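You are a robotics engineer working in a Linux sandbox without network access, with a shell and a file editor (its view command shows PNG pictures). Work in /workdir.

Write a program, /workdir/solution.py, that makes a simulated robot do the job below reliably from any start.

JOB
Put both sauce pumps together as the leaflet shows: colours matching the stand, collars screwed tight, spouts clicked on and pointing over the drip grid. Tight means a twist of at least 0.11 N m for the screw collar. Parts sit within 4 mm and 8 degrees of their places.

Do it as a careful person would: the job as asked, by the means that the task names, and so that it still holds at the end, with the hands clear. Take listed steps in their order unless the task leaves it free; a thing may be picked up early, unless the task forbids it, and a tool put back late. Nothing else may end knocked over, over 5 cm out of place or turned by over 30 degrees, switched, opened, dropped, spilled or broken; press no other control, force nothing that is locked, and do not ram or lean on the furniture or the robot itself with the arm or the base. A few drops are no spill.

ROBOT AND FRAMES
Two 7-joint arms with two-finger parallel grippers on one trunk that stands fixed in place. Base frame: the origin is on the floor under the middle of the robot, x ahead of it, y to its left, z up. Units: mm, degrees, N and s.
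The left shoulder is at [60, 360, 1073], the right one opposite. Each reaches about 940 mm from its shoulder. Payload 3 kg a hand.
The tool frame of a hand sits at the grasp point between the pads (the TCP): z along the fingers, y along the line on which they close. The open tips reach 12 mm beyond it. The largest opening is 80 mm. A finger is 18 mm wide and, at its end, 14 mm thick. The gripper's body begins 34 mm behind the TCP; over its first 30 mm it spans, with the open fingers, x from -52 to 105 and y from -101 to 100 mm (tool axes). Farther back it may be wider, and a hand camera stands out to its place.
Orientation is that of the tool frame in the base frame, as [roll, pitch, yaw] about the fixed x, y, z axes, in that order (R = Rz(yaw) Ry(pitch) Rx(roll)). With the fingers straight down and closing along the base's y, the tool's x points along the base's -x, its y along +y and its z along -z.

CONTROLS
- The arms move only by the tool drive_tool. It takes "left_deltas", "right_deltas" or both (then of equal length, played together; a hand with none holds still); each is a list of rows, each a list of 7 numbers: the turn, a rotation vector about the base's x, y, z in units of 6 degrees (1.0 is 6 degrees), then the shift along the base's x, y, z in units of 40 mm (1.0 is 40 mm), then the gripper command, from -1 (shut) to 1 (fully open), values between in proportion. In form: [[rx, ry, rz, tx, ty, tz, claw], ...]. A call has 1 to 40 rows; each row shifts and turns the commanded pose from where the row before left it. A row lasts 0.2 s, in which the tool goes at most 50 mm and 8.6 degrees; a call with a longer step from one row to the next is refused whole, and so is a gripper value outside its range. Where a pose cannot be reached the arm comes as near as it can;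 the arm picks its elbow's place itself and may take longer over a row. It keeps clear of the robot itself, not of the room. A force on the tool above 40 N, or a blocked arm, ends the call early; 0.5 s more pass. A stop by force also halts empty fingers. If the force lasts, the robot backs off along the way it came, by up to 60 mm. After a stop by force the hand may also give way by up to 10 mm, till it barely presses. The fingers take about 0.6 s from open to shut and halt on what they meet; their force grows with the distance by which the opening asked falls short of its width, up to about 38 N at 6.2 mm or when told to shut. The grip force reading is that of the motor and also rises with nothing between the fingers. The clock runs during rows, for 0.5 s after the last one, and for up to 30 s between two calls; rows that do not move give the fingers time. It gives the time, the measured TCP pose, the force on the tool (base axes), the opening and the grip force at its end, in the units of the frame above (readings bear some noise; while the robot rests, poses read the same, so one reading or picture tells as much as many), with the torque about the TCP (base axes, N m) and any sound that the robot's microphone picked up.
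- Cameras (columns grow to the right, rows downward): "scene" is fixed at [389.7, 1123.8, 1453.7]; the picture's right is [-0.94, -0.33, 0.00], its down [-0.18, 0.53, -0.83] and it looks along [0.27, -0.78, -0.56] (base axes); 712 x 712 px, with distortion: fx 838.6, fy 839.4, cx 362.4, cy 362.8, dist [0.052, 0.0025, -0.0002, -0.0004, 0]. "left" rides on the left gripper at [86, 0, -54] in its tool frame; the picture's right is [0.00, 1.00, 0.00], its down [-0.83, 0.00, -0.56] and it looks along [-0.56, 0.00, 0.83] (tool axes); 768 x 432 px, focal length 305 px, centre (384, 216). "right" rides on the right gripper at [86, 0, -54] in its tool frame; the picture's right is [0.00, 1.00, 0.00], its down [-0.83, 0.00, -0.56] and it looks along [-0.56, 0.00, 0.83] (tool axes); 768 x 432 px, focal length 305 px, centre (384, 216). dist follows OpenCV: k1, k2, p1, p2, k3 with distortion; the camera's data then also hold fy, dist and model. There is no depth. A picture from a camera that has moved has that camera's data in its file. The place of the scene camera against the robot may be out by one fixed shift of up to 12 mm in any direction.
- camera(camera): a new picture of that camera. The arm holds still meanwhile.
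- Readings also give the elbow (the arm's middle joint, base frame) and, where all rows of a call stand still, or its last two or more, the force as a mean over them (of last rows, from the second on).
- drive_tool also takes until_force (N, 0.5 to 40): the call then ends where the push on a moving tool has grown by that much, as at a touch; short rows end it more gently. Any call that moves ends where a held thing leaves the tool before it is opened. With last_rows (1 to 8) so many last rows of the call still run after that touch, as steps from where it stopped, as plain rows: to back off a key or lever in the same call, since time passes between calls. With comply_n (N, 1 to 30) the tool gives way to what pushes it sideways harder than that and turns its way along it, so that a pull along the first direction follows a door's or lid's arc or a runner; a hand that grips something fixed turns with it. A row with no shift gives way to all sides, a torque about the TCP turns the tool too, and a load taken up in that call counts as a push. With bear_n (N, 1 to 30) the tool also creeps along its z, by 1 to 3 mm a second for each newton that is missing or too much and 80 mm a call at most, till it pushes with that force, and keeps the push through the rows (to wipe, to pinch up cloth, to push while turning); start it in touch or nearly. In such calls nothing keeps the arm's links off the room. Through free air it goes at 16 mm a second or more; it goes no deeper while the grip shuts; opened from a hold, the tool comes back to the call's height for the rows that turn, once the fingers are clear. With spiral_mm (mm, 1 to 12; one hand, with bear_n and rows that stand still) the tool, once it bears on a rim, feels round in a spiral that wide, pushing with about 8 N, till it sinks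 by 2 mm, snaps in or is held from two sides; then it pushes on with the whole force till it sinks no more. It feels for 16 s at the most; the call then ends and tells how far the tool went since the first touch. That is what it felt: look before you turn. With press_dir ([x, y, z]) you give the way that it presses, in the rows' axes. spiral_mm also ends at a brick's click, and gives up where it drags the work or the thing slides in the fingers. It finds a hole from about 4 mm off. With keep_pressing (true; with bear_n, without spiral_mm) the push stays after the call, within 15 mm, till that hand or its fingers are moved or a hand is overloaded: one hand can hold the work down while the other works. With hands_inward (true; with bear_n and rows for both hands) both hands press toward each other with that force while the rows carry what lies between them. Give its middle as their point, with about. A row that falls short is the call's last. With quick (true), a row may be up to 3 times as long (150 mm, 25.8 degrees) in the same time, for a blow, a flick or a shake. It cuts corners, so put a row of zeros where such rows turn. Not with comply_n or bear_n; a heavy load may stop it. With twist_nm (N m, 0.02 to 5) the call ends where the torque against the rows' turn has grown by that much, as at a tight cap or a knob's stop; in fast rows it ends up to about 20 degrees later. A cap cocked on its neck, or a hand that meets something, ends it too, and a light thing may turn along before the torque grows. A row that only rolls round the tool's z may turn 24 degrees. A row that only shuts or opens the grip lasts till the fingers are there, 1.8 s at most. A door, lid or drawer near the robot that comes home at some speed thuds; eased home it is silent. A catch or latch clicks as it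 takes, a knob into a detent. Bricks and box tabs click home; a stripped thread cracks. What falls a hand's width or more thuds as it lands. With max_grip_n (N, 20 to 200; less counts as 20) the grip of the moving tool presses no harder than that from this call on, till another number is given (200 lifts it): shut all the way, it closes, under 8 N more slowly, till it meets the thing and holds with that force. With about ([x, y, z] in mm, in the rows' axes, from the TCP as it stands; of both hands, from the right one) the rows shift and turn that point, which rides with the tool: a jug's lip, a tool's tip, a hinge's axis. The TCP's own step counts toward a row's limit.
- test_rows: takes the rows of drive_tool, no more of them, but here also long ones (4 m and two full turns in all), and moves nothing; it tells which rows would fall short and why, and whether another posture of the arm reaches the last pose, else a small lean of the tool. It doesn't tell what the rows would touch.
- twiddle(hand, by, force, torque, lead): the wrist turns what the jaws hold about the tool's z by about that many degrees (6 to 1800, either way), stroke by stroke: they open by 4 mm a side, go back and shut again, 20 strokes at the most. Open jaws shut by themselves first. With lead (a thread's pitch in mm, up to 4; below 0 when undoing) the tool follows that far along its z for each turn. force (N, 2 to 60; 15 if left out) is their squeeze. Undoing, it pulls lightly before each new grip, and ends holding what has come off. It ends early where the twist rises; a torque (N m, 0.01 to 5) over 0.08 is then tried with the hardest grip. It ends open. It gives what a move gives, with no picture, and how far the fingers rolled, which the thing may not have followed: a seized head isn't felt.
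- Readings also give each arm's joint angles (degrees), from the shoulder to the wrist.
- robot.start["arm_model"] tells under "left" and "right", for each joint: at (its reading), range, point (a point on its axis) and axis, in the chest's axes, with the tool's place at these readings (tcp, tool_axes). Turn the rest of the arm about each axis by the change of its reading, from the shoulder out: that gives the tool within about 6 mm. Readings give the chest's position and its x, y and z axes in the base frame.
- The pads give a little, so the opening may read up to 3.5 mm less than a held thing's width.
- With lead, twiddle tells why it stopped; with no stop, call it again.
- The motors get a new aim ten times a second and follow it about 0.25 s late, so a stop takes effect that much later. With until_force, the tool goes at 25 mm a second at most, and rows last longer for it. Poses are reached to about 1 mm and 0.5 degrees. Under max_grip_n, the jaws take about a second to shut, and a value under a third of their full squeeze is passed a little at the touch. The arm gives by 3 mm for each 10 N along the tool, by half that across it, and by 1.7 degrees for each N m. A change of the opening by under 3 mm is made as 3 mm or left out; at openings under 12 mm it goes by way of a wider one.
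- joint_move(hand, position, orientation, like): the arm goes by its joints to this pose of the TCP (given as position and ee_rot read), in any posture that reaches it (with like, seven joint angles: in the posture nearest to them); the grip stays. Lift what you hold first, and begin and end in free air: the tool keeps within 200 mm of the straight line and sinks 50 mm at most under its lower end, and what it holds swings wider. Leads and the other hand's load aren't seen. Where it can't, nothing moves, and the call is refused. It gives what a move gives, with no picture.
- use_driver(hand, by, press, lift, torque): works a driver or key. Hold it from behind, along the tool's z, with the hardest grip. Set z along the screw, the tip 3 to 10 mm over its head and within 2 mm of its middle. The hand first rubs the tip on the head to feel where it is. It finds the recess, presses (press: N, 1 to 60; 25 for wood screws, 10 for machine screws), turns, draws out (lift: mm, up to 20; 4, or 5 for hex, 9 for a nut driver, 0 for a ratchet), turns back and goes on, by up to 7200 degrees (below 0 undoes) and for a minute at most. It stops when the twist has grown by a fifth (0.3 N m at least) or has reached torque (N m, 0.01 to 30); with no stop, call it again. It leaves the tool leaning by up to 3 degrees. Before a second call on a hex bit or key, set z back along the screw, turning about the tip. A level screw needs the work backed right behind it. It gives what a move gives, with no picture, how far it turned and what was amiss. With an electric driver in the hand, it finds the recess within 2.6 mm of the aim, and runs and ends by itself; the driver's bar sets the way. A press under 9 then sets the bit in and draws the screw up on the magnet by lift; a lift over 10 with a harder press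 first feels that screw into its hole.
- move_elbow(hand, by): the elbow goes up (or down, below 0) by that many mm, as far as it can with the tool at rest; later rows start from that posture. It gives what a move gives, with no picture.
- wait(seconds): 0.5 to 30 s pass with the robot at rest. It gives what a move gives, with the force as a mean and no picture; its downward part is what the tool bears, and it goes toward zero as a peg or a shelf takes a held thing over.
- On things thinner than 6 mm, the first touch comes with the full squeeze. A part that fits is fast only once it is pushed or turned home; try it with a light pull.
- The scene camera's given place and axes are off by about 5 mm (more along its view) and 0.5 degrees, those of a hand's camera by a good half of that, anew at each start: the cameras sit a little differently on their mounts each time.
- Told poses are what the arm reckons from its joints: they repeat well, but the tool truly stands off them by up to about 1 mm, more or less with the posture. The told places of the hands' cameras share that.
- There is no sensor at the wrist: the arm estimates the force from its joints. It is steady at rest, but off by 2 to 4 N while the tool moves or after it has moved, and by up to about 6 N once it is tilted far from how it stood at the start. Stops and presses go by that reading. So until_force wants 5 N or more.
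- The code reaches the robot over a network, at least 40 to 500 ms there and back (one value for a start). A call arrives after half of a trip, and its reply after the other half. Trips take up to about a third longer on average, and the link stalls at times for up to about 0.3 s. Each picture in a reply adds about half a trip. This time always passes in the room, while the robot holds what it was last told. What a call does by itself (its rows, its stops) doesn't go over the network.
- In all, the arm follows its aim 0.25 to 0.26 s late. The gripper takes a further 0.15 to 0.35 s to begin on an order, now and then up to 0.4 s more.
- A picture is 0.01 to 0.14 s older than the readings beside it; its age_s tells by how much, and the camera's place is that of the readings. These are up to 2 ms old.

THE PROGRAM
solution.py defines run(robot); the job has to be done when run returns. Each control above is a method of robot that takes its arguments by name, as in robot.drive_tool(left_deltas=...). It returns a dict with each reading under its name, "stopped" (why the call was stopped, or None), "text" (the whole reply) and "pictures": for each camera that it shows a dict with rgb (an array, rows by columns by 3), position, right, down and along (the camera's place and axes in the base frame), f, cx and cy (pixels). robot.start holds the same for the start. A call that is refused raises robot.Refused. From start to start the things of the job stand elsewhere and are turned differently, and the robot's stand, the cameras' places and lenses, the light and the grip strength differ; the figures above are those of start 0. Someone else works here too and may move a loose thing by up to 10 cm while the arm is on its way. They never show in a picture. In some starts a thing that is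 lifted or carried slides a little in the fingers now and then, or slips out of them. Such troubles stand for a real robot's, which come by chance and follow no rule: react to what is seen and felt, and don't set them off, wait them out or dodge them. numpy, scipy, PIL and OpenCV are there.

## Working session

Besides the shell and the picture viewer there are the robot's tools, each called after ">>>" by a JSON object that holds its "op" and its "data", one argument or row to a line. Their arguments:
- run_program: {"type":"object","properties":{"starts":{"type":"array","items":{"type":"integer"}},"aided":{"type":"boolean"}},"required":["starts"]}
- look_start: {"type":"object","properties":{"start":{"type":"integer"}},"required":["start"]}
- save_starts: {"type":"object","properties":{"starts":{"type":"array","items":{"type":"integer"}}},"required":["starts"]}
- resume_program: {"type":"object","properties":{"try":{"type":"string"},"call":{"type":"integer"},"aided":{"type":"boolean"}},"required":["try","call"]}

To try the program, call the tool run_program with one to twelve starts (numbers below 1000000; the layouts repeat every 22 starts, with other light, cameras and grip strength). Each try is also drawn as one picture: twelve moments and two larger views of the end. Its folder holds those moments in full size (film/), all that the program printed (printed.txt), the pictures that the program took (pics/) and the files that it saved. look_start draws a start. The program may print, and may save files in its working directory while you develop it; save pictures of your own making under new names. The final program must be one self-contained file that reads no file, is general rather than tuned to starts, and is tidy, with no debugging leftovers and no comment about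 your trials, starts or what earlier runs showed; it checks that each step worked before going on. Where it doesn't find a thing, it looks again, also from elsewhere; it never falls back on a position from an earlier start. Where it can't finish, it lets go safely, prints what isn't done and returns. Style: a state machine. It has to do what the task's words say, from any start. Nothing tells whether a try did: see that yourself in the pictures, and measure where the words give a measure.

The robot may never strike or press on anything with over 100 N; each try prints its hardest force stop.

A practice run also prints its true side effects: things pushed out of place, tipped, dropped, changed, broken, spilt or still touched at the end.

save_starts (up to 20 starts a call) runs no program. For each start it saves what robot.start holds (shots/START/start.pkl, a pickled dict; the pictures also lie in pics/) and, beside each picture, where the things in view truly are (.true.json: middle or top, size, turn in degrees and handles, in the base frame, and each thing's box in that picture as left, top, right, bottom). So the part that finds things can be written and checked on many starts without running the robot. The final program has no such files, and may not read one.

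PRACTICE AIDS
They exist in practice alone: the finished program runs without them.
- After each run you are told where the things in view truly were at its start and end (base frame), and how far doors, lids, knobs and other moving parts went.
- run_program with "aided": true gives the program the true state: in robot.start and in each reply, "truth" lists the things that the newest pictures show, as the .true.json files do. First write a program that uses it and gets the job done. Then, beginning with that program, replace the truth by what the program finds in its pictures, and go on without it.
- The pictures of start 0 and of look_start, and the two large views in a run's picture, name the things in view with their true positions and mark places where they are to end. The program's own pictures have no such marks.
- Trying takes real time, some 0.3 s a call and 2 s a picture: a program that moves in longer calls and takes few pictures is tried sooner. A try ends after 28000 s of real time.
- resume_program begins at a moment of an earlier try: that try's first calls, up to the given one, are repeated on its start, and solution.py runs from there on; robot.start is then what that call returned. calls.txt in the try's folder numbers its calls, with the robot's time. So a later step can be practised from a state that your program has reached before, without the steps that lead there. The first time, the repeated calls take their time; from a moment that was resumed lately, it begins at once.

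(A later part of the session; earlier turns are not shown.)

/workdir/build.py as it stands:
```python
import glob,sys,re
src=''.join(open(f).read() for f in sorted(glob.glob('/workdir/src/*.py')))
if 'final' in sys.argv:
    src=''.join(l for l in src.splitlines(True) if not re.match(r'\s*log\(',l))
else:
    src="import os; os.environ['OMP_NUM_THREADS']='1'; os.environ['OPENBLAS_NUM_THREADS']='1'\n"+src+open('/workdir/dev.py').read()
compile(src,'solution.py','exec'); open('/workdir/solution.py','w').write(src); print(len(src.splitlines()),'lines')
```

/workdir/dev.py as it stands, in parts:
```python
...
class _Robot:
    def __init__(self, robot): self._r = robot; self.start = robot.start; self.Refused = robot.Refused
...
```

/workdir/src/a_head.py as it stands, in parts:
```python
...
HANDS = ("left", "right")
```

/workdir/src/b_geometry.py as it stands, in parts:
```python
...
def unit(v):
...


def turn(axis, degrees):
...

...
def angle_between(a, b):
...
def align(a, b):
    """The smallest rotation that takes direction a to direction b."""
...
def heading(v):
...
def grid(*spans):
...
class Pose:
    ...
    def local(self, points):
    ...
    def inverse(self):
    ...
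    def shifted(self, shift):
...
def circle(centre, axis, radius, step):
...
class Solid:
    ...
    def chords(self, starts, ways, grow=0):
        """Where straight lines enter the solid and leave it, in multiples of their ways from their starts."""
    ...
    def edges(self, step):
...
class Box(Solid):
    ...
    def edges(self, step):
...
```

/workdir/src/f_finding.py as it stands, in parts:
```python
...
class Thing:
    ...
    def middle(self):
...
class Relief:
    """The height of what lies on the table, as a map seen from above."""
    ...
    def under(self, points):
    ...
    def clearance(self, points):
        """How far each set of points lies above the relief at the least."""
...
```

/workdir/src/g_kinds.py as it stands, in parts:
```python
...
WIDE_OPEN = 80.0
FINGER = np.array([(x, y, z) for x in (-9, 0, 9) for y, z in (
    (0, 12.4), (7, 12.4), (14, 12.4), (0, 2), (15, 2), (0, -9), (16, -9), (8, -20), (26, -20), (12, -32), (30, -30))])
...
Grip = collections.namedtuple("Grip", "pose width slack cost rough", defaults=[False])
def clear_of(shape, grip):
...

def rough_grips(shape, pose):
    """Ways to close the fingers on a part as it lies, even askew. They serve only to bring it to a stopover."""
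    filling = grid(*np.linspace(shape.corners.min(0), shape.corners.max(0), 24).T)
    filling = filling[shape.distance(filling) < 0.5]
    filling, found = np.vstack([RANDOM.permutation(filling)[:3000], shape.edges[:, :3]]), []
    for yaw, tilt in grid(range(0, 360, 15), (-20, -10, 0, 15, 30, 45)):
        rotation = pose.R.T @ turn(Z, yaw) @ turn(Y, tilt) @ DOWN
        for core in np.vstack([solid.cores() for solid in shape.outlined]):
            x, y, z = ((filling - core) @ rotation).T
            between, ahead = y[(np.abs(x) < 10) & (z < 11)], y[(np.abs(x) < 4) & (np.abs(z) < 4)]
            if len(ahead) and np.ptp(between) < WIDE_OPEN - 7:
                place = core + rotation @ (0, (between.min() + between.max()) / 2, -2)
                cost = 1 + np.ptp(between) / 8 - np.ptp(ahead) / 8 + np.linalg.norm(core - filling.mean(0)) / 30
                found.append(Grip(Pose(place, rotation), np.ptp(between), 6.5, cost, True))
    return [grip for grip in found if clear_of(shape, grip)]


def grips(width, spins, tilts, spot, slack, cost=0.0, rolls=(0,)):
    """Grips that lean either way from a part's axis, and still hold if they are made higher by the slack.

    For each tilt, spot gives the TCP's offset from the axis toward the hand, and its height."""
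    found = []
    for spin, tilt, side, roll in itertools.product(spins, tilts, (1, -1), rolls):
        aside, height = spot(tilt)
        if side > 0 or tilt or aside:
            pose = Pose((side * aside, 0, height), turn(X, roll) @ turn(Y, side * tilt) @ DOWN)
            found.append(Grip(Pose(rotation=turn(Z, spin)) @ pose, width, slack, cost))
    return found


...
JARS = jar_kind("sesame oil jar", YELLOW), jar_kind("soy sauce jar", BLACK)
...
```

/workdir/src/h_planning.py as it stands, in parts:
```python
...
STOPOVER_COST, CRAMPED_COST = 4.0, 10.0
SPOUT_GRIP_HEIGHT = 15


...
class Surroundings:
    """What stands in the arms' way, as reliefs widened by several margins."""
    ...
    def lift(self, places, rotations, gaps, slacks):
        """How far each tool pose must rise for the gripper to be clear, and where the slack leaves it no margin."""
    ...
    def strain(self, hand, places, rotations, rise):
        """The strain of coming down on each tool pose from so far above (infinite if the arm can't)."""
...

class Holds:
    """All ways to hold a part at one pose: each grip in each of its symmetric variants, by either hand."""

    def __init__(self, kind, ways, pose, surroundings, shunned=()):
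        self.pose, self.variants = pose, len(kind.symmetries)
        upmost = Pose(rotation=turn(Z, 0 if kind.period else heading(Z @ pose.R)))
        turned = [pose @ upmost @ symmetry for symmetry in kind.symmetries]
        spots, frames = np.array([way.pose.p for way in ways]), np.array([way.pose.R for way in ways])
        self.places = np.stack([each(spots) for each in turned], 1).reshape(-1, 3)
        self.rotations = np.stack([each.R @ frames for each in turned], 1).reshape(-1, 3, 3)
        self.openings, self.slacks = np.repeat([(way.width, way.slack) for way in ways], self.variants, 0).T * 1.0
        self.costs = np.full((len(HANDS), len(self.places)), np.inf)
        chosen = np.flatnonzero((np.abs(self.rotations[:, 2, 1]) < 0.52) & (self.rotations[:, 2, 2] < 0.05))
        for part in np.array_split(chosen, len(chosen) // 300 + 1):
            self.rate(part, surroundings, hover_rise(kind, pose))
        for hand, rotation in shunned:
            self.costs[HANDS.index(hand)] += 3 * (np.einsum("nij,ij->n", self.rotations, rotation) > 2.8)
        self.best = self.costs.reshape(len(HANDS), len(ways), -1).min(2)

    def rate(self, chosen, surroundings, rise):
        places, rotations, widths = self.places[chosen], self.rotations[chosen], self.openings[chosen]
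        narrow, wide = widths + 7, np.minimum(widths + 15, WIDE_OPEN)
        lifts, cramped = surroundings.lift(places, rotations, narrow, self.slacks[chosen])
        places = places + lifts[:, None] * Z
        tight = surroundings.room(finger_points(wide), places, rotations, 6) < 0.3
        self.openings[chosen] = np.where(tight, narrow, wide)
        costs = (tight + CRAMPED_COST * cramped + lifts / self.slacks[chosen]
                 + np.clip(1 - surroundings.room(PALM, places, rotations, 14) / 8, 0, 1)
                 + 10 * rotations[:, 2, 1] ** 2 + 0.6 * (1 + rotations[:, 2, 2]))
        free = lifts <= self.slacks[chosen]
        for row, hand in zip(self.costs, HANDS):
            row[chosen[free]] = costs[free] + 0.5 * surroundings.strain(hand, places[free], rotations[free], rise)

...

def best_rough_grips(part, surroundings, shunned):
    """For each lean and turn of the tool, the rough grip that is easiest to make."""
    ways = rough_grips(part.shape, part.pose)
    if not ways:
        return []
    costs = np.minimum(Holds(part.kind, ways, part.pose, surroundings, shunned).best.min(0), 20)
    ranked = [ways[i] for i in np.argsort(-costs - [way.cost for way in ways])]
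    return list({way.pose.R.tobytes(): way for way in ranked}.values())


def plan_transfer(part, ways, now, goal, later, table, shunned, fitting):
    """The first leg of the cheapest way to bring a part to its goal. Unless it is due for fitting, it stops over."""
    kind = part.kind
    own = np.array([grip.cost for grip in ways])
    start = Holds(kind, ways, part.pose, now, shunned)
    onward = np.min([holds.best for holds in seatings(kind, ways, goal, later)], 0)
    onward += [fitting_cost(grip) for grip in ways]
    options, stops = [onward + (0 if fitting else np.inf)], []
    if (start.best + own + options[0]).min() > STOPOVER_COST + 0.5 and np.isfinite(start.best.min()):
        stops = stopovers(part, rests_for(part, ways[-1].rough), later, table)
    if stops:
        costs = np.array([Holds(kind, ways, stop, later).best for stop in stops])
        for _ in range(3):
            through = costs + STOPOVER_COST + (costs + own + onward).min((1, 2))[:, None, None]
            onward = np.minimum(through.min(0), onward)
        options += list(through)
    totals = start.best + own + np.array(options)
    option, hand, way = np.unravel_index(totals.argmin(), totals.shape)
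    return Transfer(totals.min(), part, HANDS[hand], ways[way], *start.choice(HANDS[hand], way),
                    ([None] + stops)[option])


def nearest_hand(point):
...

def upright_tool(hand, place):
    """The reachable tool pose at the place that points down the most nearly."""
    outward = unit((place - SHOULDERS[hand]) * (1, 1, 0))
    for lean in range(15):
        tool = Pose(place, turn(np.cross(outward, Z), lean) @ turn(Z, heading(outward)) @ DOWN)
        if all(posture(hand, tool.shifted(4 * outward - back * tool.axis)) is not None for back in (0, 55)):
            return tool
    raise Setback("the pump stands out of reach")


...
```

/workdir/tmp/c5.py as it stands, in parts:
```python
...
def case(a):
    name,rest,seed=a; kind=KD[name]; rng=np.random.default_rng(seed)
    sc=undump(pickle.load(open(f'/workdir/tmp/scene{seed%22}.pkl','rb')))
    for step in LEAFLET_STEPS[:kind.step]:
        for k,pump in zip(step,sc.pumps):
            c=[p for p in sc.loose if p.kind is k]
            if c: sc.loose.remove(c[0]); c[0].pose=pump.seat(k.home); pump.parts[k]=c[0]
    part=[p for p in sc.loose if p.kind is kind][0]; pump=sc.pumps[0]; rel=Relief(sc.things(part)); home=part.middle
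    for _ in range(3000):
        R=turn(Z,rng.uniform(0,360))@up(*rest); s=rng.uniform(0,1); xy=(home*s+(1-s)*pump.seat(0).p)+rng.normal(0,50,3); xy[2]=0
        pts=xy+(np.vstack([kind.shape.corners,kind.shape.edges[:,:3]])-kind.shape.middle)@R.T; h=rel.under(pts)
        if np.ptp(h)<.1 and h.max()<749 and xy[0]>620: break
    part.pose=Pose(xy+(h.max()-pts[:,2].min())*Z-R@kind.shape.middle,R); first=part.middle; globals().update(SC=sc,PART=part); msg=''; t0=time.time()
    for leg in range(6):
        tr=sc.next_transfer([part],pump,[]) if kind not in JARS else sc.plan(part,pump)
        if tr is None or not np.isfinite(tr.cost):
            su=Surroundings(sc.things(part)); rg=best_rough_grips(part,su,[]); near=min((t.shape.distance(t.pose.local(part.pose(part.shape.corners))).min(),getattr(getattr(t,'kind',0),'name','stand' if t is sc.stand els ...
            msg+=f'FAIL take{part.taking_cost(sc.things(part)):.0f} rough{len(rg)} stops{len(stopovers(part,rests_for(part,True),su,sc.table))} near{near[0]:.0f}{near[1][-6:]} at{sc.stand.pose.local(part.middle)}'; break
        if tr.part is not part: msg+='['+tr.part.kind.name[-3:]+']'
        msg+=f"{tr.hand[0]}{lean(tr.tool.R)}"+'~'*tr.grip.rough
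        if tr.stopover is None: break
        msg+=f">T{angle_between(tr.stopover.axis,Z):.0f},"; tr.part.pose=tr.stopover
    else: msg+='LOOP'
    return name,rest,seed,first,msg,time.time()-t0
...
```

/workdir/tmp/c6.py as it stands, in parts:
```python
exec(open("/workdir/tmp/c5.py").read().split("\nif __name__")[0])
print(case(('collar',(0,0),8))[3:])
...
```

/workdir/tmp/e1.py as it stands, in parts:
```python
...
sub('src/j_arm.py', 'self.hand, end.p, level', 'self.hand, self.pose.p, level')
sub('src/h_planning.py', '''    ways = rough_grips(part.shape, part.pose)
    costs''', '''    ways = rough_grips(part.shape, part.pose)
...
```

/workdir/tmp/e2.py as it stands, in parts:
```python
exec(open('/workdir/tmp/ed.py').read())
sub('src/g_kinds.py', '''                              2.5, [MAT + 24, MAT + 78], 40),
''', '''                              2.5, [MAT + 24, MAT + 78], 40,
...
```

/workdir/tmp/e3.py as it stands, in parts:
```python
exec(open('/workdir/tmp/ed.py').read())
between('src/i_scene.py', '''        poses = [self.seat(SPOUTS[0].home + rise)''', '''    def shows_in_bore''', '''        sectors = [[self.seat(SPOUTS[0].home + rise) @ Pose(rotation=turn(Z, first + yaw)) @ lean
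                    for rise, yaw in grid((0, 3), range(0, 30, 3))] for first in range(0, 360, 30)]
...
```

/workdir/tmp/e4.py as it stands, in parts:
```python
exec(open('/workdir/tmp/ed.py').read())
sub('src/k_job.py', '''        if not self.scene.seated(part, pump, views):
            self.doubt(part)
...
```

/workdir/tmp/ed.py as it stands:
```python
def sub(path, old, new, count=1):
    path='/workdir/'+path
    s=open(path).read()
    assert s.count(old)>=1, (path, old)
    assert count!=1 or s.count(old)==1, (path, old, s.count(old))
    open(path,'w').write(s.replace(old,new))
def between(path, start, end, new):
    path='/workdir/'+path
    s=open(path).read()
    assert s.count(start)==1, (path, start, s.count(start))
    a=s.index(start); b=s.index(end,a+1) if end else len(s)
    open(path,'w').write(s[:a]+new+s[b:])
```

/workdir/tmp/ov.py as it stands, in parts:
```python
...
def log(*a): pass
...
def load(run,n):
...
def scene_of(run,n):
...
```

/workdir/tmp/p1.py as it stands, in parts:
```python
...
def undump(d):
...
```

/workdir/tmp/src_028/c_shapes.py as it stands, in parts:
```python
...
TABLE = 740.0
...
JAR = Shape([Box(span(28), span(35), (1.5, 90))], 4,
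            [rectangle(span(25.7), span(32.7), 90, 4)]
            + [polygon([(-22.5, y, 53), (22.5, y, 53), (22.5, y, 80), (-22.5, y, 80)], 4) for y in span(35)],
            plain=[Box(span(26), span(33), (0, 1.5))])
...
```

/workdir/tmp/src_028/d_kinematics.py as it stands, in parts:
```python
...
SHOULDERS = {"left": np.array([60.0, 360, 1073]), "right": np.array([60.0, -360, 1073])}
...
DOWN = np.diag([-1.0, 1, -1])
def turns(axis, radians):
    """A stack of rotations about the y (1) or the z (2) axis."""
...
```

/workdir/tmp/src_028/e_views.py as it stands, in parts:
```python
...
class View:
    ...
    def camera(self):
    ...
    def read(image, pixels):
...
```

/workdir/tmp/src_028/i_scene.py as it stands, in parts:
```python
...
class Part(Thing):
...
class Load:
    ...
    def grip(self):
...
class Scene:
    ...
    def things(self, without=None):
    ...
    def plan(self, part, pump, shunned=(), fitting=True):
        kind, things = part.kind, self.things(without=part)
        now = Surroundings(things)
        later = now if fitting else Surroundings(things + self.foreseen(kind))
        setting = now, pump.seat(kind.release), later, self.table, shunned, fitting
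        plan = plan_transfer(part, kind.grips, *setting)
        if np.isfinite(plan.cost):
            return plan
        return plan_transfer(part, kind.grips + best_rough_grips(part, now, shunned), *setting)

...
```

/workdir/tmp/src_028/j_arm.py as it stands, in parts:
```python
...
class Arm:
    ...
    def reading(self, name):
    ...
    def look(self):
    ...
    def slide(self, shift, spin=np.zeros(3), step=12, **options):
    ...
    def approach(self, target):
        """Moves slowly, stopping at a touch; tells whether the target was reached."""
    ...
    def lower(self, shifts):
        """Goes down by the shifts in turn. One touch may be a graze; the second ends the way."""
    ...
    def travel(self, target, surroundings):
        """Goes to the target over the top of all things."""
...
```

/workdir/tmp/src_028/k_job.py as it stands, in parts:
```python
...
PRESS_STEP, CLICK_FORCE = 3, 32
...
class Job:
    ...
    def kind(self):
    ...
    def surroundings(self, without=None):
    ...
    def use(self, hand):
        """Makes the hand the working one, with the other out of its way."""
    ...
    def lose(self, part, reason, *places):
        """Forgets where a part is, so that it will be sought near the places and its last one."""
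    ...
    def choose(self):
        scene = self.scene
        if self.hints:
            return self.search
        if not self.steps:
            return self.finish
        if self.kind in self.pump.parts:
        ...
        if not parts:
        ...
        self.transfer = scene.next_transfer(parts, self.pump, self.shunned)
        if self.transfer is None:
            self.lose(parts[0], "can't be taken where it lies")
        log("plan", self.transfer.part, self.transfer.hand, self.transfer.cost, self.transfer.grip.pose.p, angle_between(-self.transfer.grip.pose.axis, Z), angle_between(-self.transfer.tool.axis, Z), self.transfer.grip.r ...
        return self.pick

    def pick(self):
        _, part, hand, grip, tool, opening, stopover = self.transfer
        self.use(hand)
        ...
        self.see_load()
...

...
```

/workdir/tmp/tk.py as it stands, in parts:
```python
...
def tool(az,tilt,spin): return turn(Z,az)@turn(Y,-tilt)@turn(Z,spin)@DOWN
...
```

```bash
cd /workdir && cat > tmp/e.py <<'E'
exec(open('/workdir/tmp/ed.py').read())
between('src/g_kinds.py','def rough_grips(shape, pose):','def grips(width','''def pinches(shape, rotation):
    """Where a tool, turned so in the shape's frame, can squeeze it without wedging it out: places, widths, costs."""
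    cell = 3
    steps = np.arange(-shape.radius - 2 * cell, shape.radius + 2 * cell, cell)
    starts = shape.middle + grid(steps, [0], steps) @ rotation.T
    enter, leave = np.stack([solid.chords(starts, rotation[:, 1]) for solid in shape.solids], 1)
    sides = np.where(enter < leave, [-enter, leave], -1000).max(1).reshape(2, len(steps), -1)
    pads = np.maximum.accumulate(ndimage.maximum_filter(sides, (1, 7, 9)), 2)
    widths = pads.sum(0)
    wedges, hollows = np.hypot(*np.gradient(widths, cell)), widths - sides.sum(0)
    good = (sides.sum(0) > 0) & (widths < WIDE_OPEN - 3) & (wedges < 0.5) & (hollows < 20)
    places = starts[good.ravel()] + np.outer(pads[1][good] - pads[0][good], rotation[:, 1]) / 2
    return places, widths[good], (wedges + hollows / 5 + np.maximum(widths - 70, 0) / 3)[good]


''')
between('src/h_planning.py','def best_rough_grips(part','def plan_transfer','''def rough_grips(part, surroundings):
    """The easiest ways to take a part as it lies, even askew. They serve only to bring it to a stopover."""
    shape, pose, found = part.shape, part.pose, []
    shoulder = pose.local(SHOULDERS[nearest_hand(part.middle)])
    for yaw, roll, tilt in grid(range(0, 360, 10), range(-24, 25, 12), (-20, -10, 0, 15, 30, 45, 55, 65)):
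        rotation = turn(Z, yaw) @ turn(X, roll) @ turn(Y, tilt) @ DOWN
        places, widths, costs = pinches(shape, pose.R.T @ rotation)
        costs += 1 + np.linalg.norm(places - part.kind.look.bulk, axis=1) / 30
        lifts, cramped = surroundings.lift(pose(places), rotation[None], narrow_opening(widths), ROUGH_SLACK)
        for pull in (0, 0.3):
            order = np.argsort(costs + CRAMPED_COST * cramped + pull * np.linalg.norm(places - shoulder, axis=1))
            ways = (Grip(Pose(places[i], pose.R.T @ rotation), widths[i], ROUGH_SLACK + 1, costs[i], True)
                    for i in order if lifts[i] <= ROUGH_SLACK)
            found += itertools.islice((way for way in ways if clear_of(shape, way)), 1)
    if not found:
        return []
    holds = Holds(part.kind, found, pose, surroundings, symmetric=False)
    costs = holds.best.min(0) + [way.cost for way in found]
    return [found[i] for i in np.argsort(costs)[:60] if np.isfinite(costs[i])]


''')
sub('src/h_planning.py','''shunned=()):
        self.pose, self.variants = pose, len(kind.symmetries)
        upmost = Pose(rotation=turn(Z, 0 if kind.period else heading(Z @ pose.R)))
        turned = [pose @ upmost @ symmetry for symmetry in kind.symmetries]
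''','''shunned=(), symmetric=True):
        upmost = Pose(rotation=turn(Z, 0 if kind.period else heading(Z @ pose.R)))
        turned = [pose @ upmost @ symmetry for symmetry in kind.symmetries] if symmetric else [pose]
        self.pose, self.variants = pose, len(turned)
''')
sub('src/h_planning.py','narrow, wide = widths + 7, np.minimum(widths + 15, WIDE_OPEN)','narrow, wide = opening_for(widths), opening_for(widths + 8)')
sub('src/h_planning.py','narrow_opening(widths)','opening_for(widths)')
sub('src/h_planning.py','SPOUT_GRIP_HEIGHT = 15\n','SPOUT_GRIP_HEIGHT, ROUGH_SLACK = 15, 2\n')
sub('src/h_planning.py','class Holds:\n','''def opening_for(widths):
    return np.minimum(widths + 7, WIDE_OPEN)


class Holds:
''')
sub('src/i_scene.py','best_rough_grips(part, now, shunned)','rough_grips(part, now)')
sub('tmp/c5.py','best_rough_grips(part,su,[])','rough_grips(part,su)')
E
python tmp/e.py
cat > tmp/g1.py <<'E'
# lying jars far away: coverage by distance and yaw
exec(open('/workdir/tmp/p1.py').read().split("if __name__")[0])
def lean(R): return round(angle_between(-R[:,2],Z))
def case(a):
    rest,r,yaw=a
    sc=undump(pickle.load(open('/workdir/tmp/scene2.pkl','rb')))
    part=[p for p in sc.loose if p.kind is JARS[0]][0]; sc.loose=[part]; sc.leaflets=[]
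    R=turn(Z,yaw)@turn(Y,90)@turn(Z,rest); pts=(JAR.corners-JAR.middle)@R.T
    mid=np.array([60+r,360,0.]); sc.racks=[]
    mid[2]=TABLE-pts[:,2].min()
    part.pose=Pose(mid-R@JAR.middle,R); t0=time.time()
    tr=sc.plan(part,sc.pumps[0])
    if not np.isfinite(tr.cost): return '   -   ',time.time()-t0
    c=tr.grip.pose.R[:,1]
    return f"{lean(tr.tool.R):2d}{'~' if tr.grip.rough else ' '}{np.degrees(np.arccos(np.abs(c).max())):2.0f}  ",time.time()-t0
if __name__=='__main__':
    from multiprocessing import Pool
    with Pool(2) as p:
        for rest in (0,90):
            print('rest',rest,'(70 wide)' if rest==0 else '(56 wide)')
            for r in (820,850,880,910):
                R=p.map(case,[(rest,r,y) for y in range(0,181,20)],1)
                print(r,''.join(x for x,_ in R),f'{max(t for _,t in R):.0f}s',flush=True)
E
timeout 570 python tmp/g1.py
```

```text
rest 0 (70 wide)
820 20~ 0  20~ 0  20~ 0  30~ 0  16~12  23~12  60  0  38  0  38  0  38  0   6s
850 30~ 0  30~ 0  30~nan  30~ 0  23~16  32~16  60  0  38  0  38  0  38  0   6s
880 45~ 0  45~ 0  30~nan  45~10     -      -   55~10  60  0  38  0  38  0   6s
910 30~ 0  45~ 0  55~nan     -      -      -      -   55~nan  38  0  38  0   5s
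rest 90 (56 wide)
820 20~ 0  20~ 0  20~ 0  30~ 0  16~12  23~12  60  0  60  0  60  0  45  0   9s
850 30~ 0  30~ 0  30~nan  45~ 0  26~24  46~16  60  0  60  0  60  0  45  0   10s
880 45~ 0  45~ 0  45~nan  45~10  31~26  31~26  55~10  60  0  60  0  45  0   10s
910 30~ 0  30~ 0  45~nan  56~23     -      -   56~23  55~nan  53  0  45  0   10s/workdir/tmp/g1.py:15: RuntimeWarning: invalid value encountered in arccos
  return f"{lean(tr.tool.R):2d}{'~' if tr.grip.rough else ' '}{np.degrees(np.arccos(np.abs(c).max())):2.0f}  ",time.time()-t0
/workdir/tmp/g1.py:15: RuntimeWarning: invalid value encountered in arccos
  return f"{lean(tr.tool.R):2d}{'~' if tr.grip.rough else ' '}{np.degrees(np.arccos(np.abs(c).max())):2.0f}  ",time.time()-t0
```

```bash
cd /workdir && cat > tmp/e.py <<'E'
exec(open('/workdir/tmp/ed.py').read())
between('src/i_scene.py','''        held = tool.inverse() @ part.pose
        pinch''','        self.reference, self.support = None','''        held = tool.inverse() @ part.pose
        pinch, closing = held(grip.pose.p), grip.pose.R[:, 1]
        if part.kind in JARS:
            closing = np.trunc(closing / np.abs(closing).max())  # the pads turn a jar flush with them
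        self.part, self.planned, self.gap, self.unsure = part, grip, gap, grip.rough
        self.held = self.seen = held.turned(align(held.R @ closing, Y), pinch).shifted(-pinch[1] * Y)
''')
E
python tmp/e.py; python build.py; timeout 570 python tmp/c5.py 10 2>&1 | cut -c1-420 | tee tmp/c5_after.txt
```

```text
2341 lines
jar (0, 0) 0/10 bad [] ok: [] 8s
jar (90, 0) 0/10 bad [] ok: [] 6s
jar (90, 90) 0/10 bad [] ok: [] 9s
jar (180, 0) 0/10 bad [] ok: [] 10s
barrel (73.3, 0) 0/10 bad [] ok: [] 9s
barrel (68.7, 90) 0/10 bad [] ok: [] 10s
barrel (129.8, 0) 0/10 bad [] ok: [] 16s
barrel (140.8, 90) 0/10 bad [] ok: [] 14s
barrel (180, 0) 0/10 bad [] ok: [] 21s
spout (0, 0) 0/10 bad [] ok: [] 5s
spout (171.6, 90) 0/10 bad [] ok: [] 10s
spout (90, 9) 0/10 bad [] ok: [] 8s
spout (90, 171) 0/10 bad [] ok: [] 6s
collar (0, 0) 1/10 bad [(7, [848.0, 105.0], 'FAIL takeinf rough0 stops104 near0stand at[-113.7   40.1    9.3]')] ok: [] 5s
collar (90, 0) 0/10 bad [] ok: [] 20s
collar (180, 0) 1/10 bad [(7, [848.0, 105.0], 'FAIL takeinf rough0 stops200 near0stand at[-113.7   40.1    9.3]')] ok: [] 50s
plunger (94.2, 0) 0/10 bad [] ok: [] 7s
plunger (0, 0) 0/10 bad [] ok: [] 0s
spring (90, 0) 1/10 bad [(3, [812.0, 163.0], 'FAIL takeinf rough0 stops104 near10stand at[-69.   96.3   7.6]')] ok: [] 4s
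spring (0, 0) 0/10 bad [] ok: [] 4s
ball (0, 0) 0/10 bad [] ok: [] 4s
```

```bash
cd /workdir && cat > tmp/g2.py <<'E'
exec(open('/workdir/tmp/c5.py').read().split("if __name__=='__main__':\n    from")[0])
print(case(('spring',(90,0),3)))
part=PART; su=Surroundings(SC.things(part)); print(SC.stand.pose.R.T@part.pose.axis, [ (t.kind.name,SC.stand.pose.local(t.middle)) for t in SC.things(part) if isinstance(t,Part) and np.linalg.norm(t.middle-part.middle)<200])
shape,pose=part.shape,part.pose; res=[]
for yaw, roll, tilt in grid(range(0, 360, 10), range(-24, 25, 12), (-20, -10, 0, 15, 30, 45, 55, 65)):
    rotation = turn(Z, yaw) @ turn(X, roll) @ turn(Y, tilt) @ DOWN
    places, widths, costs = pinches(shape, pose.R.T @ rotation)
    if not len(places): continue
    lifts, cramped = su.lift(pose(places), rotation[None], opening_for(widths), ROUGH_SLACK)
    i=lifts.argmin(); res.append((lifts[i],yaw,roll,tilt,widths[i],costs[i],pose(places[i])-part.middle))
for r in sorted(res,key=lambda r:r[0])[:12]: print(r)
E
python tmp/g2.py 2>&1 | sed 's/np.float64//g' | cut -c1-400
```

```text
('spring', (90, 0), 3, array([811.9, 162.9, 747.6]), 'FAIL takeinf rough0 stops104 near10stand at[-69.   96.3   7.6]', 3.2487833499908447)
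[0.8 0.6 0. ] [('sesame oil jar', array([-46.,  20.,  53.])), ('barrel', array([-46.,  20.,  73.])), ('soy sauce jar', array([46., 20., 53.])), ('barrel', array([46., 20., 73.])), ('plunger', array([-27.1, 156. ,  39.7]))]
((2.3216990353421125), (70.0), (0.0), (-20.0), (31.45767264939695), (3.991626129187934), array([-1.6, -4.2,  5.4]))
((2.3216990353421125), (80.0), (0.0), (-20.0), (34.61062170555251), (3.84563912127716), array([-0.8, -4.4,  5.4]))
((3.889444430272738), (260.0), (0.0), (45.0), (34.87430067578897), (3.2248735552279912), array([-0.3, -0.8,  4.2]))
((6.424508416633557), (90.0), (0.0), (-20.0), (36.23113476667605), (2.6704078743787596), array([-0.2,  2.2,  4.6]))
((6.459320778536471), (60.0), (12.0), (-10.0), (26.6667622483917), (4.027040862646084), array([ 1.2, -1.3,  6.4]))
((6.740056076323162), (240.0), (-12.0), (15.0), (26.335532212777203), (4.3294065855392425), array([ 2.5, -0.8,  6.6]))
((7.096366598813438), (90.0), (0.0), (-10.0), (36.06955479964874), (3.1124087030850585), array([-0.3, -5.4, -0.3]))
((7.635633193395483), (60.0), (12.0), (-20.0), (27.10938215358797), (4.020568623824907), array([ 0.6, -2.3,  6.2]))
((8.33897413863915), (90.0), (-12.0), (-10.0), (35.33680675530205), (4.231624895435877), array([-1.2, -6.4,  5.4]))
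((8.41220717702024), (40.0), (12.0), (-20.0), (16.59156730454078), (2.1261992635069165), array([-13.3, -10.3,   4.4]))
((9.076480445965649), (70.0), (-12.0), (-20.0), (31.9546677312914), (3.8326611770197987), array([-2.6, -3.8,  5.3]))
((9.409536803753644), (90.0), (-12.0), (-20.0), (35.3028967150042), (3.293326719736765), array([-1. , -4.5,  5.3]))
```

```bash
cd /workdir && sed -i 's/SPOUT_GRIP_HEIGHT, ROUGH_SLACK = 15, 2/SPOUT_GRIP_HEIGHT, ROUGH_SLACK = 15, 3/' src/h_planning.py && python tmp/g2.py 2>&1 | head -1 | cut -c1-300; python build.py; sed -n 55,62p runs/028_start266/calls.txt; sed -n 56,63p runs/028_start271/calls.txt
```

```text
('spring', (90, 0), 3, array([811.9, 162.9, 747.6]), 'l17~>T90,l30', 6.435094833374023)
2341 lines
55 105.2 s drive_tool
56 106.2 s drive_tool
57 106.9 s joint_move
58 107.7 s drive_tool
59 111.5 s joint_move
60 112.9 s drive_tool
61 113.0 s camera
62 117.1 s joint_move
56 129.6 s joint_move
57 130.7 s drive_tool
58 134.3 s joint_move
59 135.4 s drive_tool
60 136.9 s joint_move
61 139.0 s drive_tool
62 139.4 s camera
63 142.6 s joint_move
```

>>> {"op": "resume_program", "data": {
  "try": "028_start271",
  "call": 59
}}

```text
start 271: the program crashed; ended at 136 s after 0 calls; force stops 0; side effects: none; picture: runs/029_start271/film.png
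truly, at the start (base frame, mm): pump stand middle [737.0, 154.0, 765.0], turned 176.0 degrees; sesame oil jar middle [840.0, 337.0, 790.0], turned -66.0 degrees; pump barrel middle [847.0, 559.0, 767.0], turned -60.0 degrees; valve ball middle [589.0, 477.0, 755.0], turned 42.0 degrees; pump spring middle [754.0, 550.0, 765.0], turned 161.0 degrees; pump plunger middle [625.0, 462.0, 779.0], turned -23.0 degrees; soy sauce jar middle [819.0, -269.0, 789.0], turned -82.0 degrees; pump barrel middle [839.0, -129.0, 767.0], turned 67.0 degrees; valve ball middle [712.0, -115.0, 755.0], turned -72.0 degrees; pump spring middle [740.0, 36.0, 765.0], turned -136.0 degrees; pump plunger middle [696.0, 36.0, 779.0], turned 170.0 degrees; screw collar middle [615.0, 358.0, 755.0], turned -122.0 degrees; sesame oil spout middle [713.0, 478.0, 759.0], turned -173.0 degrees; screw collar middle [589.0, 49.0, 754.0], turned 7.0 degrees; soy sauce spout middle [660.0, -89.0, 759.0], turned -1.0 degrees; pump rack middle [758.0, -95.0, 782.0], turned -90.0 degrees
truly, at the end (base frame, mm): pump stand middle [737.0, 154.0, 765.0], turned 176.0 degrees; sesame oil jar middle [907.0, 294.0, 767.0], turned 77.0 degrees; pump barrel middle [847.0, 559.0, 767.0], turned -60.0 degrees; valve ball middle [589.0, 477.0, 755.0], turned 42.0 degrees; pump spring middle [754.0, 550.0, 765.0], turned 161.0 degrees; pump plunger middle [625.0, 462.0, 779.0], turned -23.0 degrees; soy sauce jar middle [819.0, -269.0, 789.0], turned -82.0 degrees; pump barrel middle [839.0, -129.0, 767.0], turned 67.0 degrees; valve ball middle [712.0, -115.0, 755.0], turned -72.0 degrees; pump spring middle [740.0, 36.0, 765.0], turned -136.0 degrees; pump plunger middle [696.0, 36.0, 779.0], turned 170.0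 degrees; screw collar middle [615.0, 358.0, 755.0], turned -122.0 degrees; sesame oil spout middle [713.0, 478.0, 759.0], turned -173.0 degrees; screw collar middle [589.0, 49.0, 754.0], turned 7.0 degrees; soy sauce spout middle [660.0, -89.0, 759.0], turned -1.0 degrees; pump rack middle [733.0, 510.0, 782.0], turned -91.0 degrees
Traceback (most recent call last):
  File "solution.py", line 2335, in run
    DEV['job'] = job = Job(_Robot(robot))
                       ~~~^^^^^^^^^^^^^^^
  File "solution.py", line 1855, in __init__
    self.arms = {hand: Arm(robot, hand) for hand in HANDS}
                       ~~~^^^^^^^^^^^^^
  File "solution.py", line 1708, in __init__
    self.camera_in_tool = self.pose.inverse() @ camera_pose(robot.start["pictures"][hand])
                                                            ~~~~~~~~~~~~~~~~~~~~~~~^^^^^^
KeyError: 'left'
```

```bash
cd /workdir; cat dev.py
```

```text
# ---- development hooks (not in the final build)
import os, pickle, time, traceback
cv2.setNumThreads(1)
np.set_printoptions(precision=1, suppress=True, linewidth=200)
DEV = dict(job=None, truth=[], n=0, clock=0, pics=0)
_view_init = View.__init__
def _init(self, picture, *a):
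    _view_init(self, picture, *a); self.jpg = cv2.imencode('.jpg', picture['rgb'][..., ::-1], [1, 92])[1]; self.number = DEV['pics']; self.truth = DEV['truth']
View.__init__ = _init

def _part(p):
    s = f"{p.kind.name}@{p.middle} T{angle_between(p.pose.axis, Z):.1f}"
    c = [t for t in DEV['truth'] or [] if p.kind.name in t['name']]
    if c:
        t = min(c, key=lambda t: np.linalg.norm(t['centre'] - p.middle))
        s += f" err{p.middle - t['centre']} T{t['tilt']}"
    return s

def _overlay(v):
    job = DEV['job']; things = job.scene.things()
    held = job.arm.load and job.arm.load.held
    if held: things = things + [job.arm.load.part]
    im = cv2.resize(cv2.imdecode(v.jpg, 1), None, fx=2, fy=2, interpolation=cv2.INTER_CUBIC); c = v.camera
    for t in things:
        e = t.pose(t.shape.outline(t.pose.local(c.p))[:, :3]); e = e[v.visible(e, [o for o in things if o is not t])]
        for u in ((v.pixels(c.local(e)) + .5) * 2).astype(int): cv2.circle(im, (int(u[0]), int(u[1])), 1, (255, 255, 0), -1)
    os.makedirs('ov', exist_ok=True); cv2.imwrite(f'ov/{v.number:03d}.jpg', im, [1, 80])
    pickle.dump(dict(things=[(getattr(getattr(t, 'kind', None), 'name', None) or ('stand' if t.shape is STAND else 'leaflet' if t.shape is LEAFLET else f'rack{RACKS.index(t.shape)}'), t.pose.p, t.pose.R) for t in things],
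                     mount=(v.mount.pose.p, v.mount.pose.R), tool=(v.tool.p, v.tool.R), told=(v.told.p, v.told.R), f=v.focus, c=v.centre, gap=v.gap, truth=v.truth, rgb=v.jpg,
                     held=held and (held.p, held.R), table=job.scene.table), open(f'ov/{v.number:03d}.pkl', 'wb'))
    return f"<{v.number}>"

def log(*args):
    out = []
    for a in args:
        if isinstance(a, Part): out.append(_part(a))
        elif isinstance(a, View): out.append(_overlay(a))
        elif isinstance(a, (float, np.floating)): out.append(f"{a:.2f}")
        else: out.append(str(a))
    with open('log.txt', 'a') as f: f.write(f"{DEV['clock']:.0f} #{DEV['n']} " + ' '.join(out) + '\n')

class _Robot:
    def __init__(self, robot): self._r = robot; self.start = robot.start; self.Refused = robot.Refused
    def __getattr__(self, name):
        def call(**k):
            r = getattr(self._r, name)(**k); DEV['n'] += 1; DEV['clock'] = r.get('clock', DEV['clock'])
            if name == 'camera': DEV['truth'] = r.get('truth'); DEV['pics'] += 1
            for line in r.get('text', '').split('\n'):
                if 'heard' in line: log('   >>', line)
            return r
        return call

def _dropping(job, chance):
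    rng, done, pick = np.random.default_rng(int(job.arm.robot.start['left_position'][0] * 10 + job.arm.robot.start['right_position'][1] * 77) % 99991), set(), Job.pick
    def dropping_pick(self):
        _, part, hand, grip, tool, opening, stopover = self.transfer
        key = len(self.steps)
        if key in done or rng.random() > chance * (0.3 if part.kind in (BALLS, *JARS) else 1): done.add(key); return pick(self)
        done.add(key); self.use(hand); self.grasp(part, grip, tool, opening); arm = self.arm; rise = hover_rise(part.kind, part.pose)
        arm.slide(12 * Z, step=6); self.feel_load()
        if rng.random() < 0.6:
            arm.slide(rng.uniform(0, rise - 40) * Z, step=18); v = 14 * Z
        else:
            arm.slide((rise + 50) * Z, step=18); self.feel_load(); d = (self.pump.seat(0).p - part.middle) * (1, 1, 0); arm.slide(d * rng.uniform(0, 0.6), step=30); v = 10 * unit(d)
        arm.opening = min(grip.width + 25, 80); arm.slide(4 * v, step=np.linalg.norm(v) + .1); arm.slide(60 * Z, step=20); arm.grip(0); log('DROPPED', arm.pose.p); self.feel_load()
        raise Setback('not dropped')
    Job.pick = dropping_pick

def run(robot):
    DEV['job'] = job = Job(_Robot(robot))
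    if os.path.exists('/workdir/steps.txt'): job.steps = job.steps[:int(open('/workdir/steps.txt').read())]
    if os.path.exists('/workdir/drops.txt'): _dropping(job, float(open('/workdir/drops.txt').read()))
    try: job.run()
    except Exception:
        log(traceback.format_exc()); print(traceback.format_exc()[-600:])
    log('cpu', time.process_time())
```

```bash
cd /workdir && cat > tmp/e.py <<'E'
exec(open('/workdir/tmp/ed.py').read())
sub('dev.py','''    def __init__(self, robot): self._r = robot; self.start = robot.start; self.Refused = robot.Refused
''','''    def __init__(self, robot):
        self._r = robot; self.start = dict(robot.start); self.Refused = robot.Refused
        if len(self.start.get('pictures') or {}) < 2: self.start['pictures'] = {h: robot.camera(camera=h)['pictures'][h] for h in HANDS}
''')
E
python tmp/e.py; python build.py
```

```text
2343 lines
```

>>> {"op": "resume_program", "data": {
  "try": "028_start271",
  "call": 59
}}

```text
start 271: the program ran to its end; ended at 1533 s after 628 calls; force stops 0; side effects: none; picture: runs/030_start271/film.png
truly, at the start (base frame, mm): pump stand middle [737.0, 154.0, 765.0], turned 176.0 degrees; sesame oil jar middle [840.0, 337.0, 790.0], turned -66.0 degrees; pump barrel middle [847.0, 559.0, 767.0], turned -60.0 degrees; valve ball middle [589.0, 477.0, 755.0], turned 42.0 degrees; pump spring middle [754.0, 550.0, 765.0], turned 161.0 degrees; pump plunger middle [625.0, 462.0, 779.0], turned -23.0 degrees; soy sauce jar middle [819.0, -269.0, 789.0], turned -82.0 degrees; pump barrel middle [839.0, -129.0, 767.0], turned 67.0 degrees; valve ball middle [712.0, -115.0, 755.0], turned -72.0 degrees; pump spring middle [740.0, 36.0, 765.0], turned -136.0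 degrees; pump plunger middle [696.0, 36.0, 779.0], turned 170.0 degrees; screw collar middle [615.0, 358.0, 755.0], turned -122.0 degrees; sesame oil spout middle [713.0, 478.0, 759.0], turned -173.0 degrees; screw collar middle [589.0, 49.0, 754.0], turned 7.0 degrees; soy sauce spout middle [660.0, -89.0, 759.0], turned -1.0 degrees; pump rack middle [758.0, -95.0, 782.0], turned -90.0 degrees
truly, at the end (base frame, mm): pump stand middle [737.0, 154.0, 765.0], turned 176.0 degrees; sesame oil jar middle [781.0, 130.0, 793.0], turned -6.0 degrees; pump barrel middle [689.0, 138.0, 813.0], turned -5.0 degrees; pump plunger middle [781.0, 131.0, 876.0], turned -105.0 degrees; soy sauce jar middle [689.0, 138.0, 793.0], turned -6.0 degrees; pump barrel middle [781.0, 130.0, 813.0], turned -7.0 degrees; pump plunger middle [688.0, 139.0, 876.0], turned 78.0 degrees; screw collar middle [781.0, 130.0, 861.0], turned -170.0 degrees; sesame oil spout middle [784.0, 160.0, 907.0], turned 175.0 degrees; screw collar middle [689.0, 138.0, 861.0], turned 17.0 degrees; soy sauce spout middle [690.0, 166.0, 908.0], turned 174.0 degrees; pump rack middle [733.0, 510.0, 782.0], turned -91.0 degrees
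Setback: the plunger slipped out of the fingers
Both pumps are put together.
```

```bash
cd /workdir; ls runs | tail -3; grep -n -E "plan|SETBACK|closed|put down|found sesame oil jar" runs/030_start271/log.txt | head -24 | cut -c1-240
```

```text
028_start303
029_start271
030_start271
26:220 #44 found sesame oil jar@[908.1 293.5 768. ] T90.0 0.76 0.59
41:220 #44 plan sesame oil jar@[908.1 293.5 768. ] T90.0 left 17.75 [-21.7   3.1  10. ] 138.67 55.87 ROUGH 80.00 [663.5 259.  768. ]
49:265 #52 closed 74.20 76.95
57:281 #61 put down [0.9 0.2 6.2] [-0.9 -0.3 -1.9] stopped in row 3 (left hand): the force on the tool changed by as much as was asked; the commanded pose now lies on the row's line, as far along as the tool got
64:306 #73 found sesame oil jar@[675.7 303.8 768. ] T90.0 0.71 0.49
66:306 #73 plan sesame oil jar@[675.7 303.8 768. ] T90.0 left 3.28 [-17.   0.  80.] 37.00 53.00 False 80.00 None
74:326 #81 closed 69.90 70
98:358 #101 plan soy sauce jar@[ 820.2 -270.6  789.2] T10.3 right 0.52 [ 0.  0. 74.] 10.00 0.53 False 80.00 None
107:380 #110 closed 69.80 70
132:419 #131 plan barrel@[ 839.3 -130.5  767.7] T73.1 right 5.57 [-3.  0. 46.] 90.00 16.93 False 41.40 [ 730.8 -182.   752.3]
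141:444 #140 closed 24.30 26.40
149:461 #149 put down [ 0.5  0.2 -0.4] [-1.2  0.8 -4.3] stopped in row 5 (right hand): the force on the tool changed by as much as was asked; the commanded pose now lies on the row's line, as far along as the tool got
151:466 #152 plan barrel@[ 680.5 -181.9  767.6] T73.5 left 1.23 [  0.    0.  104.6] 45.00 28.49 False 41.00 None
160:490 #162 closed 24.30 26
184:527 #182 plan barrel@[847.9 559.2 767.8] T73.0 left 6.69 [-3.  -0.5 46. ] 75.00 9.99 False 41.40 [736.8 298.  744.3]
192:545 #190 closed 25.30 26.40
200:563 #199 put down [ 0.6 -1.4  0.2] [ 0.7 -1.3 -0.3] stopped in row 5 (left hand): the force on the tool changed by as much as was asked; the commanded pose now lies on the row's line, as far along as the tool got
202:568 #202 plan barrel@[686.6 296.5 759.7] T73.2 left 1.39 [  0.    0.  104.6] 45.00 28.15 False 41.00 None
210:588 #212 closed 24.30 26
234:625 #233 plan ball@[ 712.5 -117.   755. ] T0.0 left 0.16 [ 0.   0.  14.4] 10.00 10.00 False 29.00 None
242:642 #241 closed 12.60 14
263:665 #258 plan ball@[588.5 477.  755. ] T0.0 left 0.24 [ 0.   0.  15.3] 20.00 20.00 False 29.00 None
271:680 #266 closed 12.50 14
292:702 #283 plan spring@[754.4 550.4 765. ] T180.0 left 0.00 [ 0.   0.  29.4] 0.00 0.00 False 30.20 None
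```

>>> {"op": "resume_program", "data": {
  "try": "028_start266",
  "call": 58
}}

```text
start 266: the program ran to its end; ended at 438 s after 103 calls; force stops 0; side effects: none; picture: runs/031_start266/film.png
truly, at the start (base frame, mm): pump stand middle [685.0, 231.0, 765.0], turned 104.0 degrees; sesame oil jar middle [906.0, 657.0, 793.0], turned -145.0 degrees; pump barrel middle [896.0, 360.0, 793.0], turned -104.0 degrees; valve ball middle [790.0, 444.0, 755.0], turned -21.0 degrees; pump spring middle [699.0, 493.0, 765.0], turned -11.0 degrees; pump plunger middle [725.0, 404.0, 779.0], turned 149.0 degrees; soy sauce jar middle [847.0, -235.0, 793.0], turned 28.0 degrees; pump barrel middle [847.0, 49.0, 766.0], turned -22.0 degrees; valve ball middle [771.0, -54.0, 755.0], turned 73.0 degrees; pump spring middle [776.0, -143.0, 765.0], turned 132.0 degrees; pump plunger middle [725.0, -25.0, 779.0], turned 127.0 degrees; screw collar middle [629.0, 449.0, 757.0], turned -46.0 degrees; sesame oil spout middle [828.0, 515.0, 759.0], turned 36.0 degrees; screw collar middle [669.0, 3.0, 757.0], turned 147.0 degrees; soy sauce spout middle [642.0, -231.0, 753.0], turned -164.0 degrees; pump rack middle [752.0, -103.0, 782.0], turned -93.0 degrees
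truly, at the end (base frame, mm): pump stand middle [685.0, 231.0, 765.0], turned 104.0 degrees; sesame oil jar middle [858.0, 789.0, 767.0], turned -44.0 degrees; pump barrel middle [896.0, 360.0, 793.0], turned -104.0 degrees; valve ball middle [790.0, 444.0, 755.0], turned -21.0 degrees; pump spring middle [699.0, 493.0, 765.0], turned -11.0 degrees; pump plunger middle [725.0, 404.0, 779.0], turned 149.0 degrees; soy sauce jar middle [847.0, -235.0, 793.0], turned 28.0 degrees; pump barrel middle [847.0, 49.0, 766.0], turned -22.0 degrees; valve ball middle [771.0, -54.0, 755.0], turned 73.0 degrees; pump spring middle [776.0, -143.0, 765.0], turned 132.0 degrees; pump plunger middle [725.0, -25.0, 779.0], turned 127.0 degrees; screw collar middle [629.0, 449.0, 757.0], turned -46.0 degrees; sesame oil spout middle [828.0, 515.0, 759.0], turned 36.0 degrees; screw collar middle [669.0, 3.0, 757.0], turned 147.0 degrees; soy sauce spout middle [642.0, -231.0, 753.0], turned -164.0 degrees
Setback: the sesame oil jar can't be taken where it lies
Setback: the sesame oil jar can't be taken where it lies
Setback: the sesame oil jar can't be taken where it lies
Setback: the sesame oil jar can't be taken where it lies
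Setback: the sesame oil jar can't be taken where it lies
Setback: the sesame oil jar can't be taken where it lies
Setback: the sesame oil jar can't be taken where it lies
Setback: the sesame oil jar can't be taken where it lies
Setback: the sesame oil jar can't be taken where it lies
Setback: the sesame oil jar can't be taken where it lies
Setback: the sesame oil jar can't be taken where it lies
Setback: the sesame oil jar can't be taken where it lies
Setback: the sesame oil jar can't be taken where it lies
Setback: the sesame oil jar can't be taken where it lies
Setback: the sesame oil jar can't be taken where it lies
Not done: sesame oil jar (sesame oil pump), soy sauce jar (soy sauce pump), barrel (sesame oil pump), barrel (soy sauce pump), ball (sesame oil pump), ball (soy sauce pump), spring (sesame oil pump), spring (soy sauce pump), plunger (sesame oil pump), plunger (soy sauce pump), collar (sesame oil pump), collar (soy sauce pump), sesame oil spout (sesame oil pump), soy sauce spout (soy sauce pump)
```

```bash
cd /workdir; cp -r src tmp/src_031; cat > tmp/e.py <<'E'
exec(open('/workdir/tmp/ed.py').read())
sub('src/h_planning.py','''def upright_tool(hand, place):''','''def fingertip_poses(part):
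    """The places and rotations of a tool whose shut fingertips rest on the part's top, and how far off its middle."""
    spots = part.middle + grid(range(-48, 49, 8), range(-48, 49, 8), [0])
    spots[:, 2] = Relief([part]).under(spots[:, None] + circle(0 * Z, Z, 4, 3)[:, :3]).min(1)
    spots = spots[spots[:, 2] > spots[:, 2].max() - 2]
    yaws, tilts = np.radians(grid(range(0, 360, 15), range(0, 76, 15))).T
    rotations = np.repeat(turns(2, yaws) @ turns(1, tilts) @ DOWN, len(spots), 0)
    spots = np.tile(spots, (len(yaws), 1))
    return spots - rotations @ FINGER[0], rotations, np.linalg.norm((spots - part.middle)[:, :2], axis=1)


def plan_drag(part, surroundings, table):
    """The tool pose and the shift that draw a part over free ground to where it is easier to take, if any do."""
    hand, outline = nearest_hand(part.middle), part.pose(np.vstack([part.shape.corners, part.shape.edges[:, :3]]))
    ways = [np.linspace(0, length, 9)[:, None] * turn(Z, angle)[0] for angle, length in grid(range(0, 360, 20), (45, 90))]
    ways = [way for way in ways if surroundings.reliefs[0].clearance(outline + way[1:, None]).min() > -3
            and cv2.pointPolygonTest(np.float32(table[:, :2]), (part.middle + way[-1])[:2], True) > part.shape.radius]

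    def taking_cost(way):
        holds = Holds(part.kind, part.kind.grips, part.pose.shifted(way[-1]), surroundings)
        return min(holds.best.min(), 20) + np.linalg.norm(part.middle + way[-1] - SHOULDERS[hand]) / 50

    places, rotations, offsets = fingertip_poses(part)
    costs = offsets / 8 + surroundings.strain(hand, places, rotations, DRAG_HOVER)
    for way in sorted(ways, key=taking_cost):
        for i in np.argsort(costs)[:np.isfinite(costs).sum()]:
            along, turned = places[i] + way, np.tile(rotations[i], (len(way), 1, 1))
            if (not surroundings.lift(along, turned, 0, 0)[0].any()
                    and np.isfinite(surroundings.strain(hand, along, turned, DRAG_HOVER)).all()):
                return Pose(places[i], rotations[i]), way[-1]
    return None


def upright_tool(hand, place):''')
sub('src/h_planning.py','SPOUT_GRIP_HEIGHT, ROUGH_SLACK = 15, 3','SPOUT_GRIP_HEIGHT, ROUGH_SLACK, DRAG_HOVER = 15, 3, 40')
sub('src/k_job.py','''        if self.transfer is None:
            self.lose(parts[0], "can't be taken where it lies")
''','''        if self.transfer is None:
            return self.drag
''')
sub('src/k_job.py','''    def pick(self):
''','''    def drag(self):
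        """Draws a part that can't be gripped where it lies to a better place, with the shut fingertips on its top."""
        part = next(part for part in self.scene.loose if part.kind is self.kind)
        self.counts["drags"] += 1
        plan = self.counts["drags"] > 1 and plan_drag(part, self.surroundings(without=part), self.scene.table)
        if not plan:
            self.lose(part, "can't be taken where it lies")
        self.use(nearest_hand(part.middle))
        arm, (tool, shift) = self.arm, plan
        arm.travel(tool.shifted(DRAG_HOVER * Z), self.surroundings())
        arm.grip(0)
        arm.approach(tool.shifted(10 * Z))
        arm.lower([-15 * Z])
        log("drag", part, tool.p, angle_between(-tool.axis, Z), shift, arm.pose.p, arm.reading("contact_force"))
        arm.slide(-PRESS_STEP * Z)
        log("  pressed", arm.pose.p, arm.reading("contact_force"))
        arm.slide(shift, step=6)
        log("  dragged", arm.pose.p, arm.reading("contact_force"), arm.reply["stopped"])
        arm.slide(DRAG_HOVER * Z)
        self.lose(part, "had to be drawn to a better place", part.middle + shift)

    def pick(self):
''')
E
python tmp/e.py; cat > tmp/g3.py <<'E'
exec(open('/workdir/tmp/ov.py').read())
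import time
n=max(int(os.path.basename(f)[:3]) for f in glob.glob('/workdir/runs/028_start266/ov/*.pkl') if int(os.path.basename(f)[:3])<60)
sc=scene_of('028_start266',n); sc.loose=[p for p in sc.loose if p.kind is not JARS[0]]
for r in (906,925,945):
  for rest in (0,90):
    R=turn(Z,-44-90+90)@turn(Y,90)@turn(Z,rest); pts=(JAR.corners-JAR.middle)@R.T
    mid=np.array([60,360,0])+r*unit([798,429,0]); mid[2]=TABLE-pts[:,2].min(); part=Part(JARS[0],Pose(mid-R@JAR.middle,R))
    t0=time.time(); p=plan_drag(part,Surroundings(sc.things()),sc.table)
    print(r,rest,mid,p and (p[0](FINGER[0])-mid,round(angle_between(-p[0].axis,Z)),p[1]),round(time.time()-t0,1))
E
python tmp/g3.py
```

```text
906 0 [858. 789. 768.] (array([-8., -8., 28.]), 45, array([-84.6, -30.8,   0. ])) 0.3
906 90 [858. 789. 775.] (array([-8.,  0., 35.]), 60, array([-84.6, -30.8,   0. ])) 0.3
925 0 [874.7 798.  768. ] (array([-24., -16.,  28.]), 45, array([-84.6, -30.8,   0. ])) 0.2
925 90 [874.7 798.  775. ] (array([-24.,  -8.,  35.]), 45, array([-84.6, -30.8,   0. ])) 0.2
945 0 [892.3 807.5 768. ] None 0.2
945 90 [892.3 807.5 775. ] None 0.2
```

```bash
cd /workdir && echo 1 > steps.txt && python build.py
```

```text
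2397 lines
```

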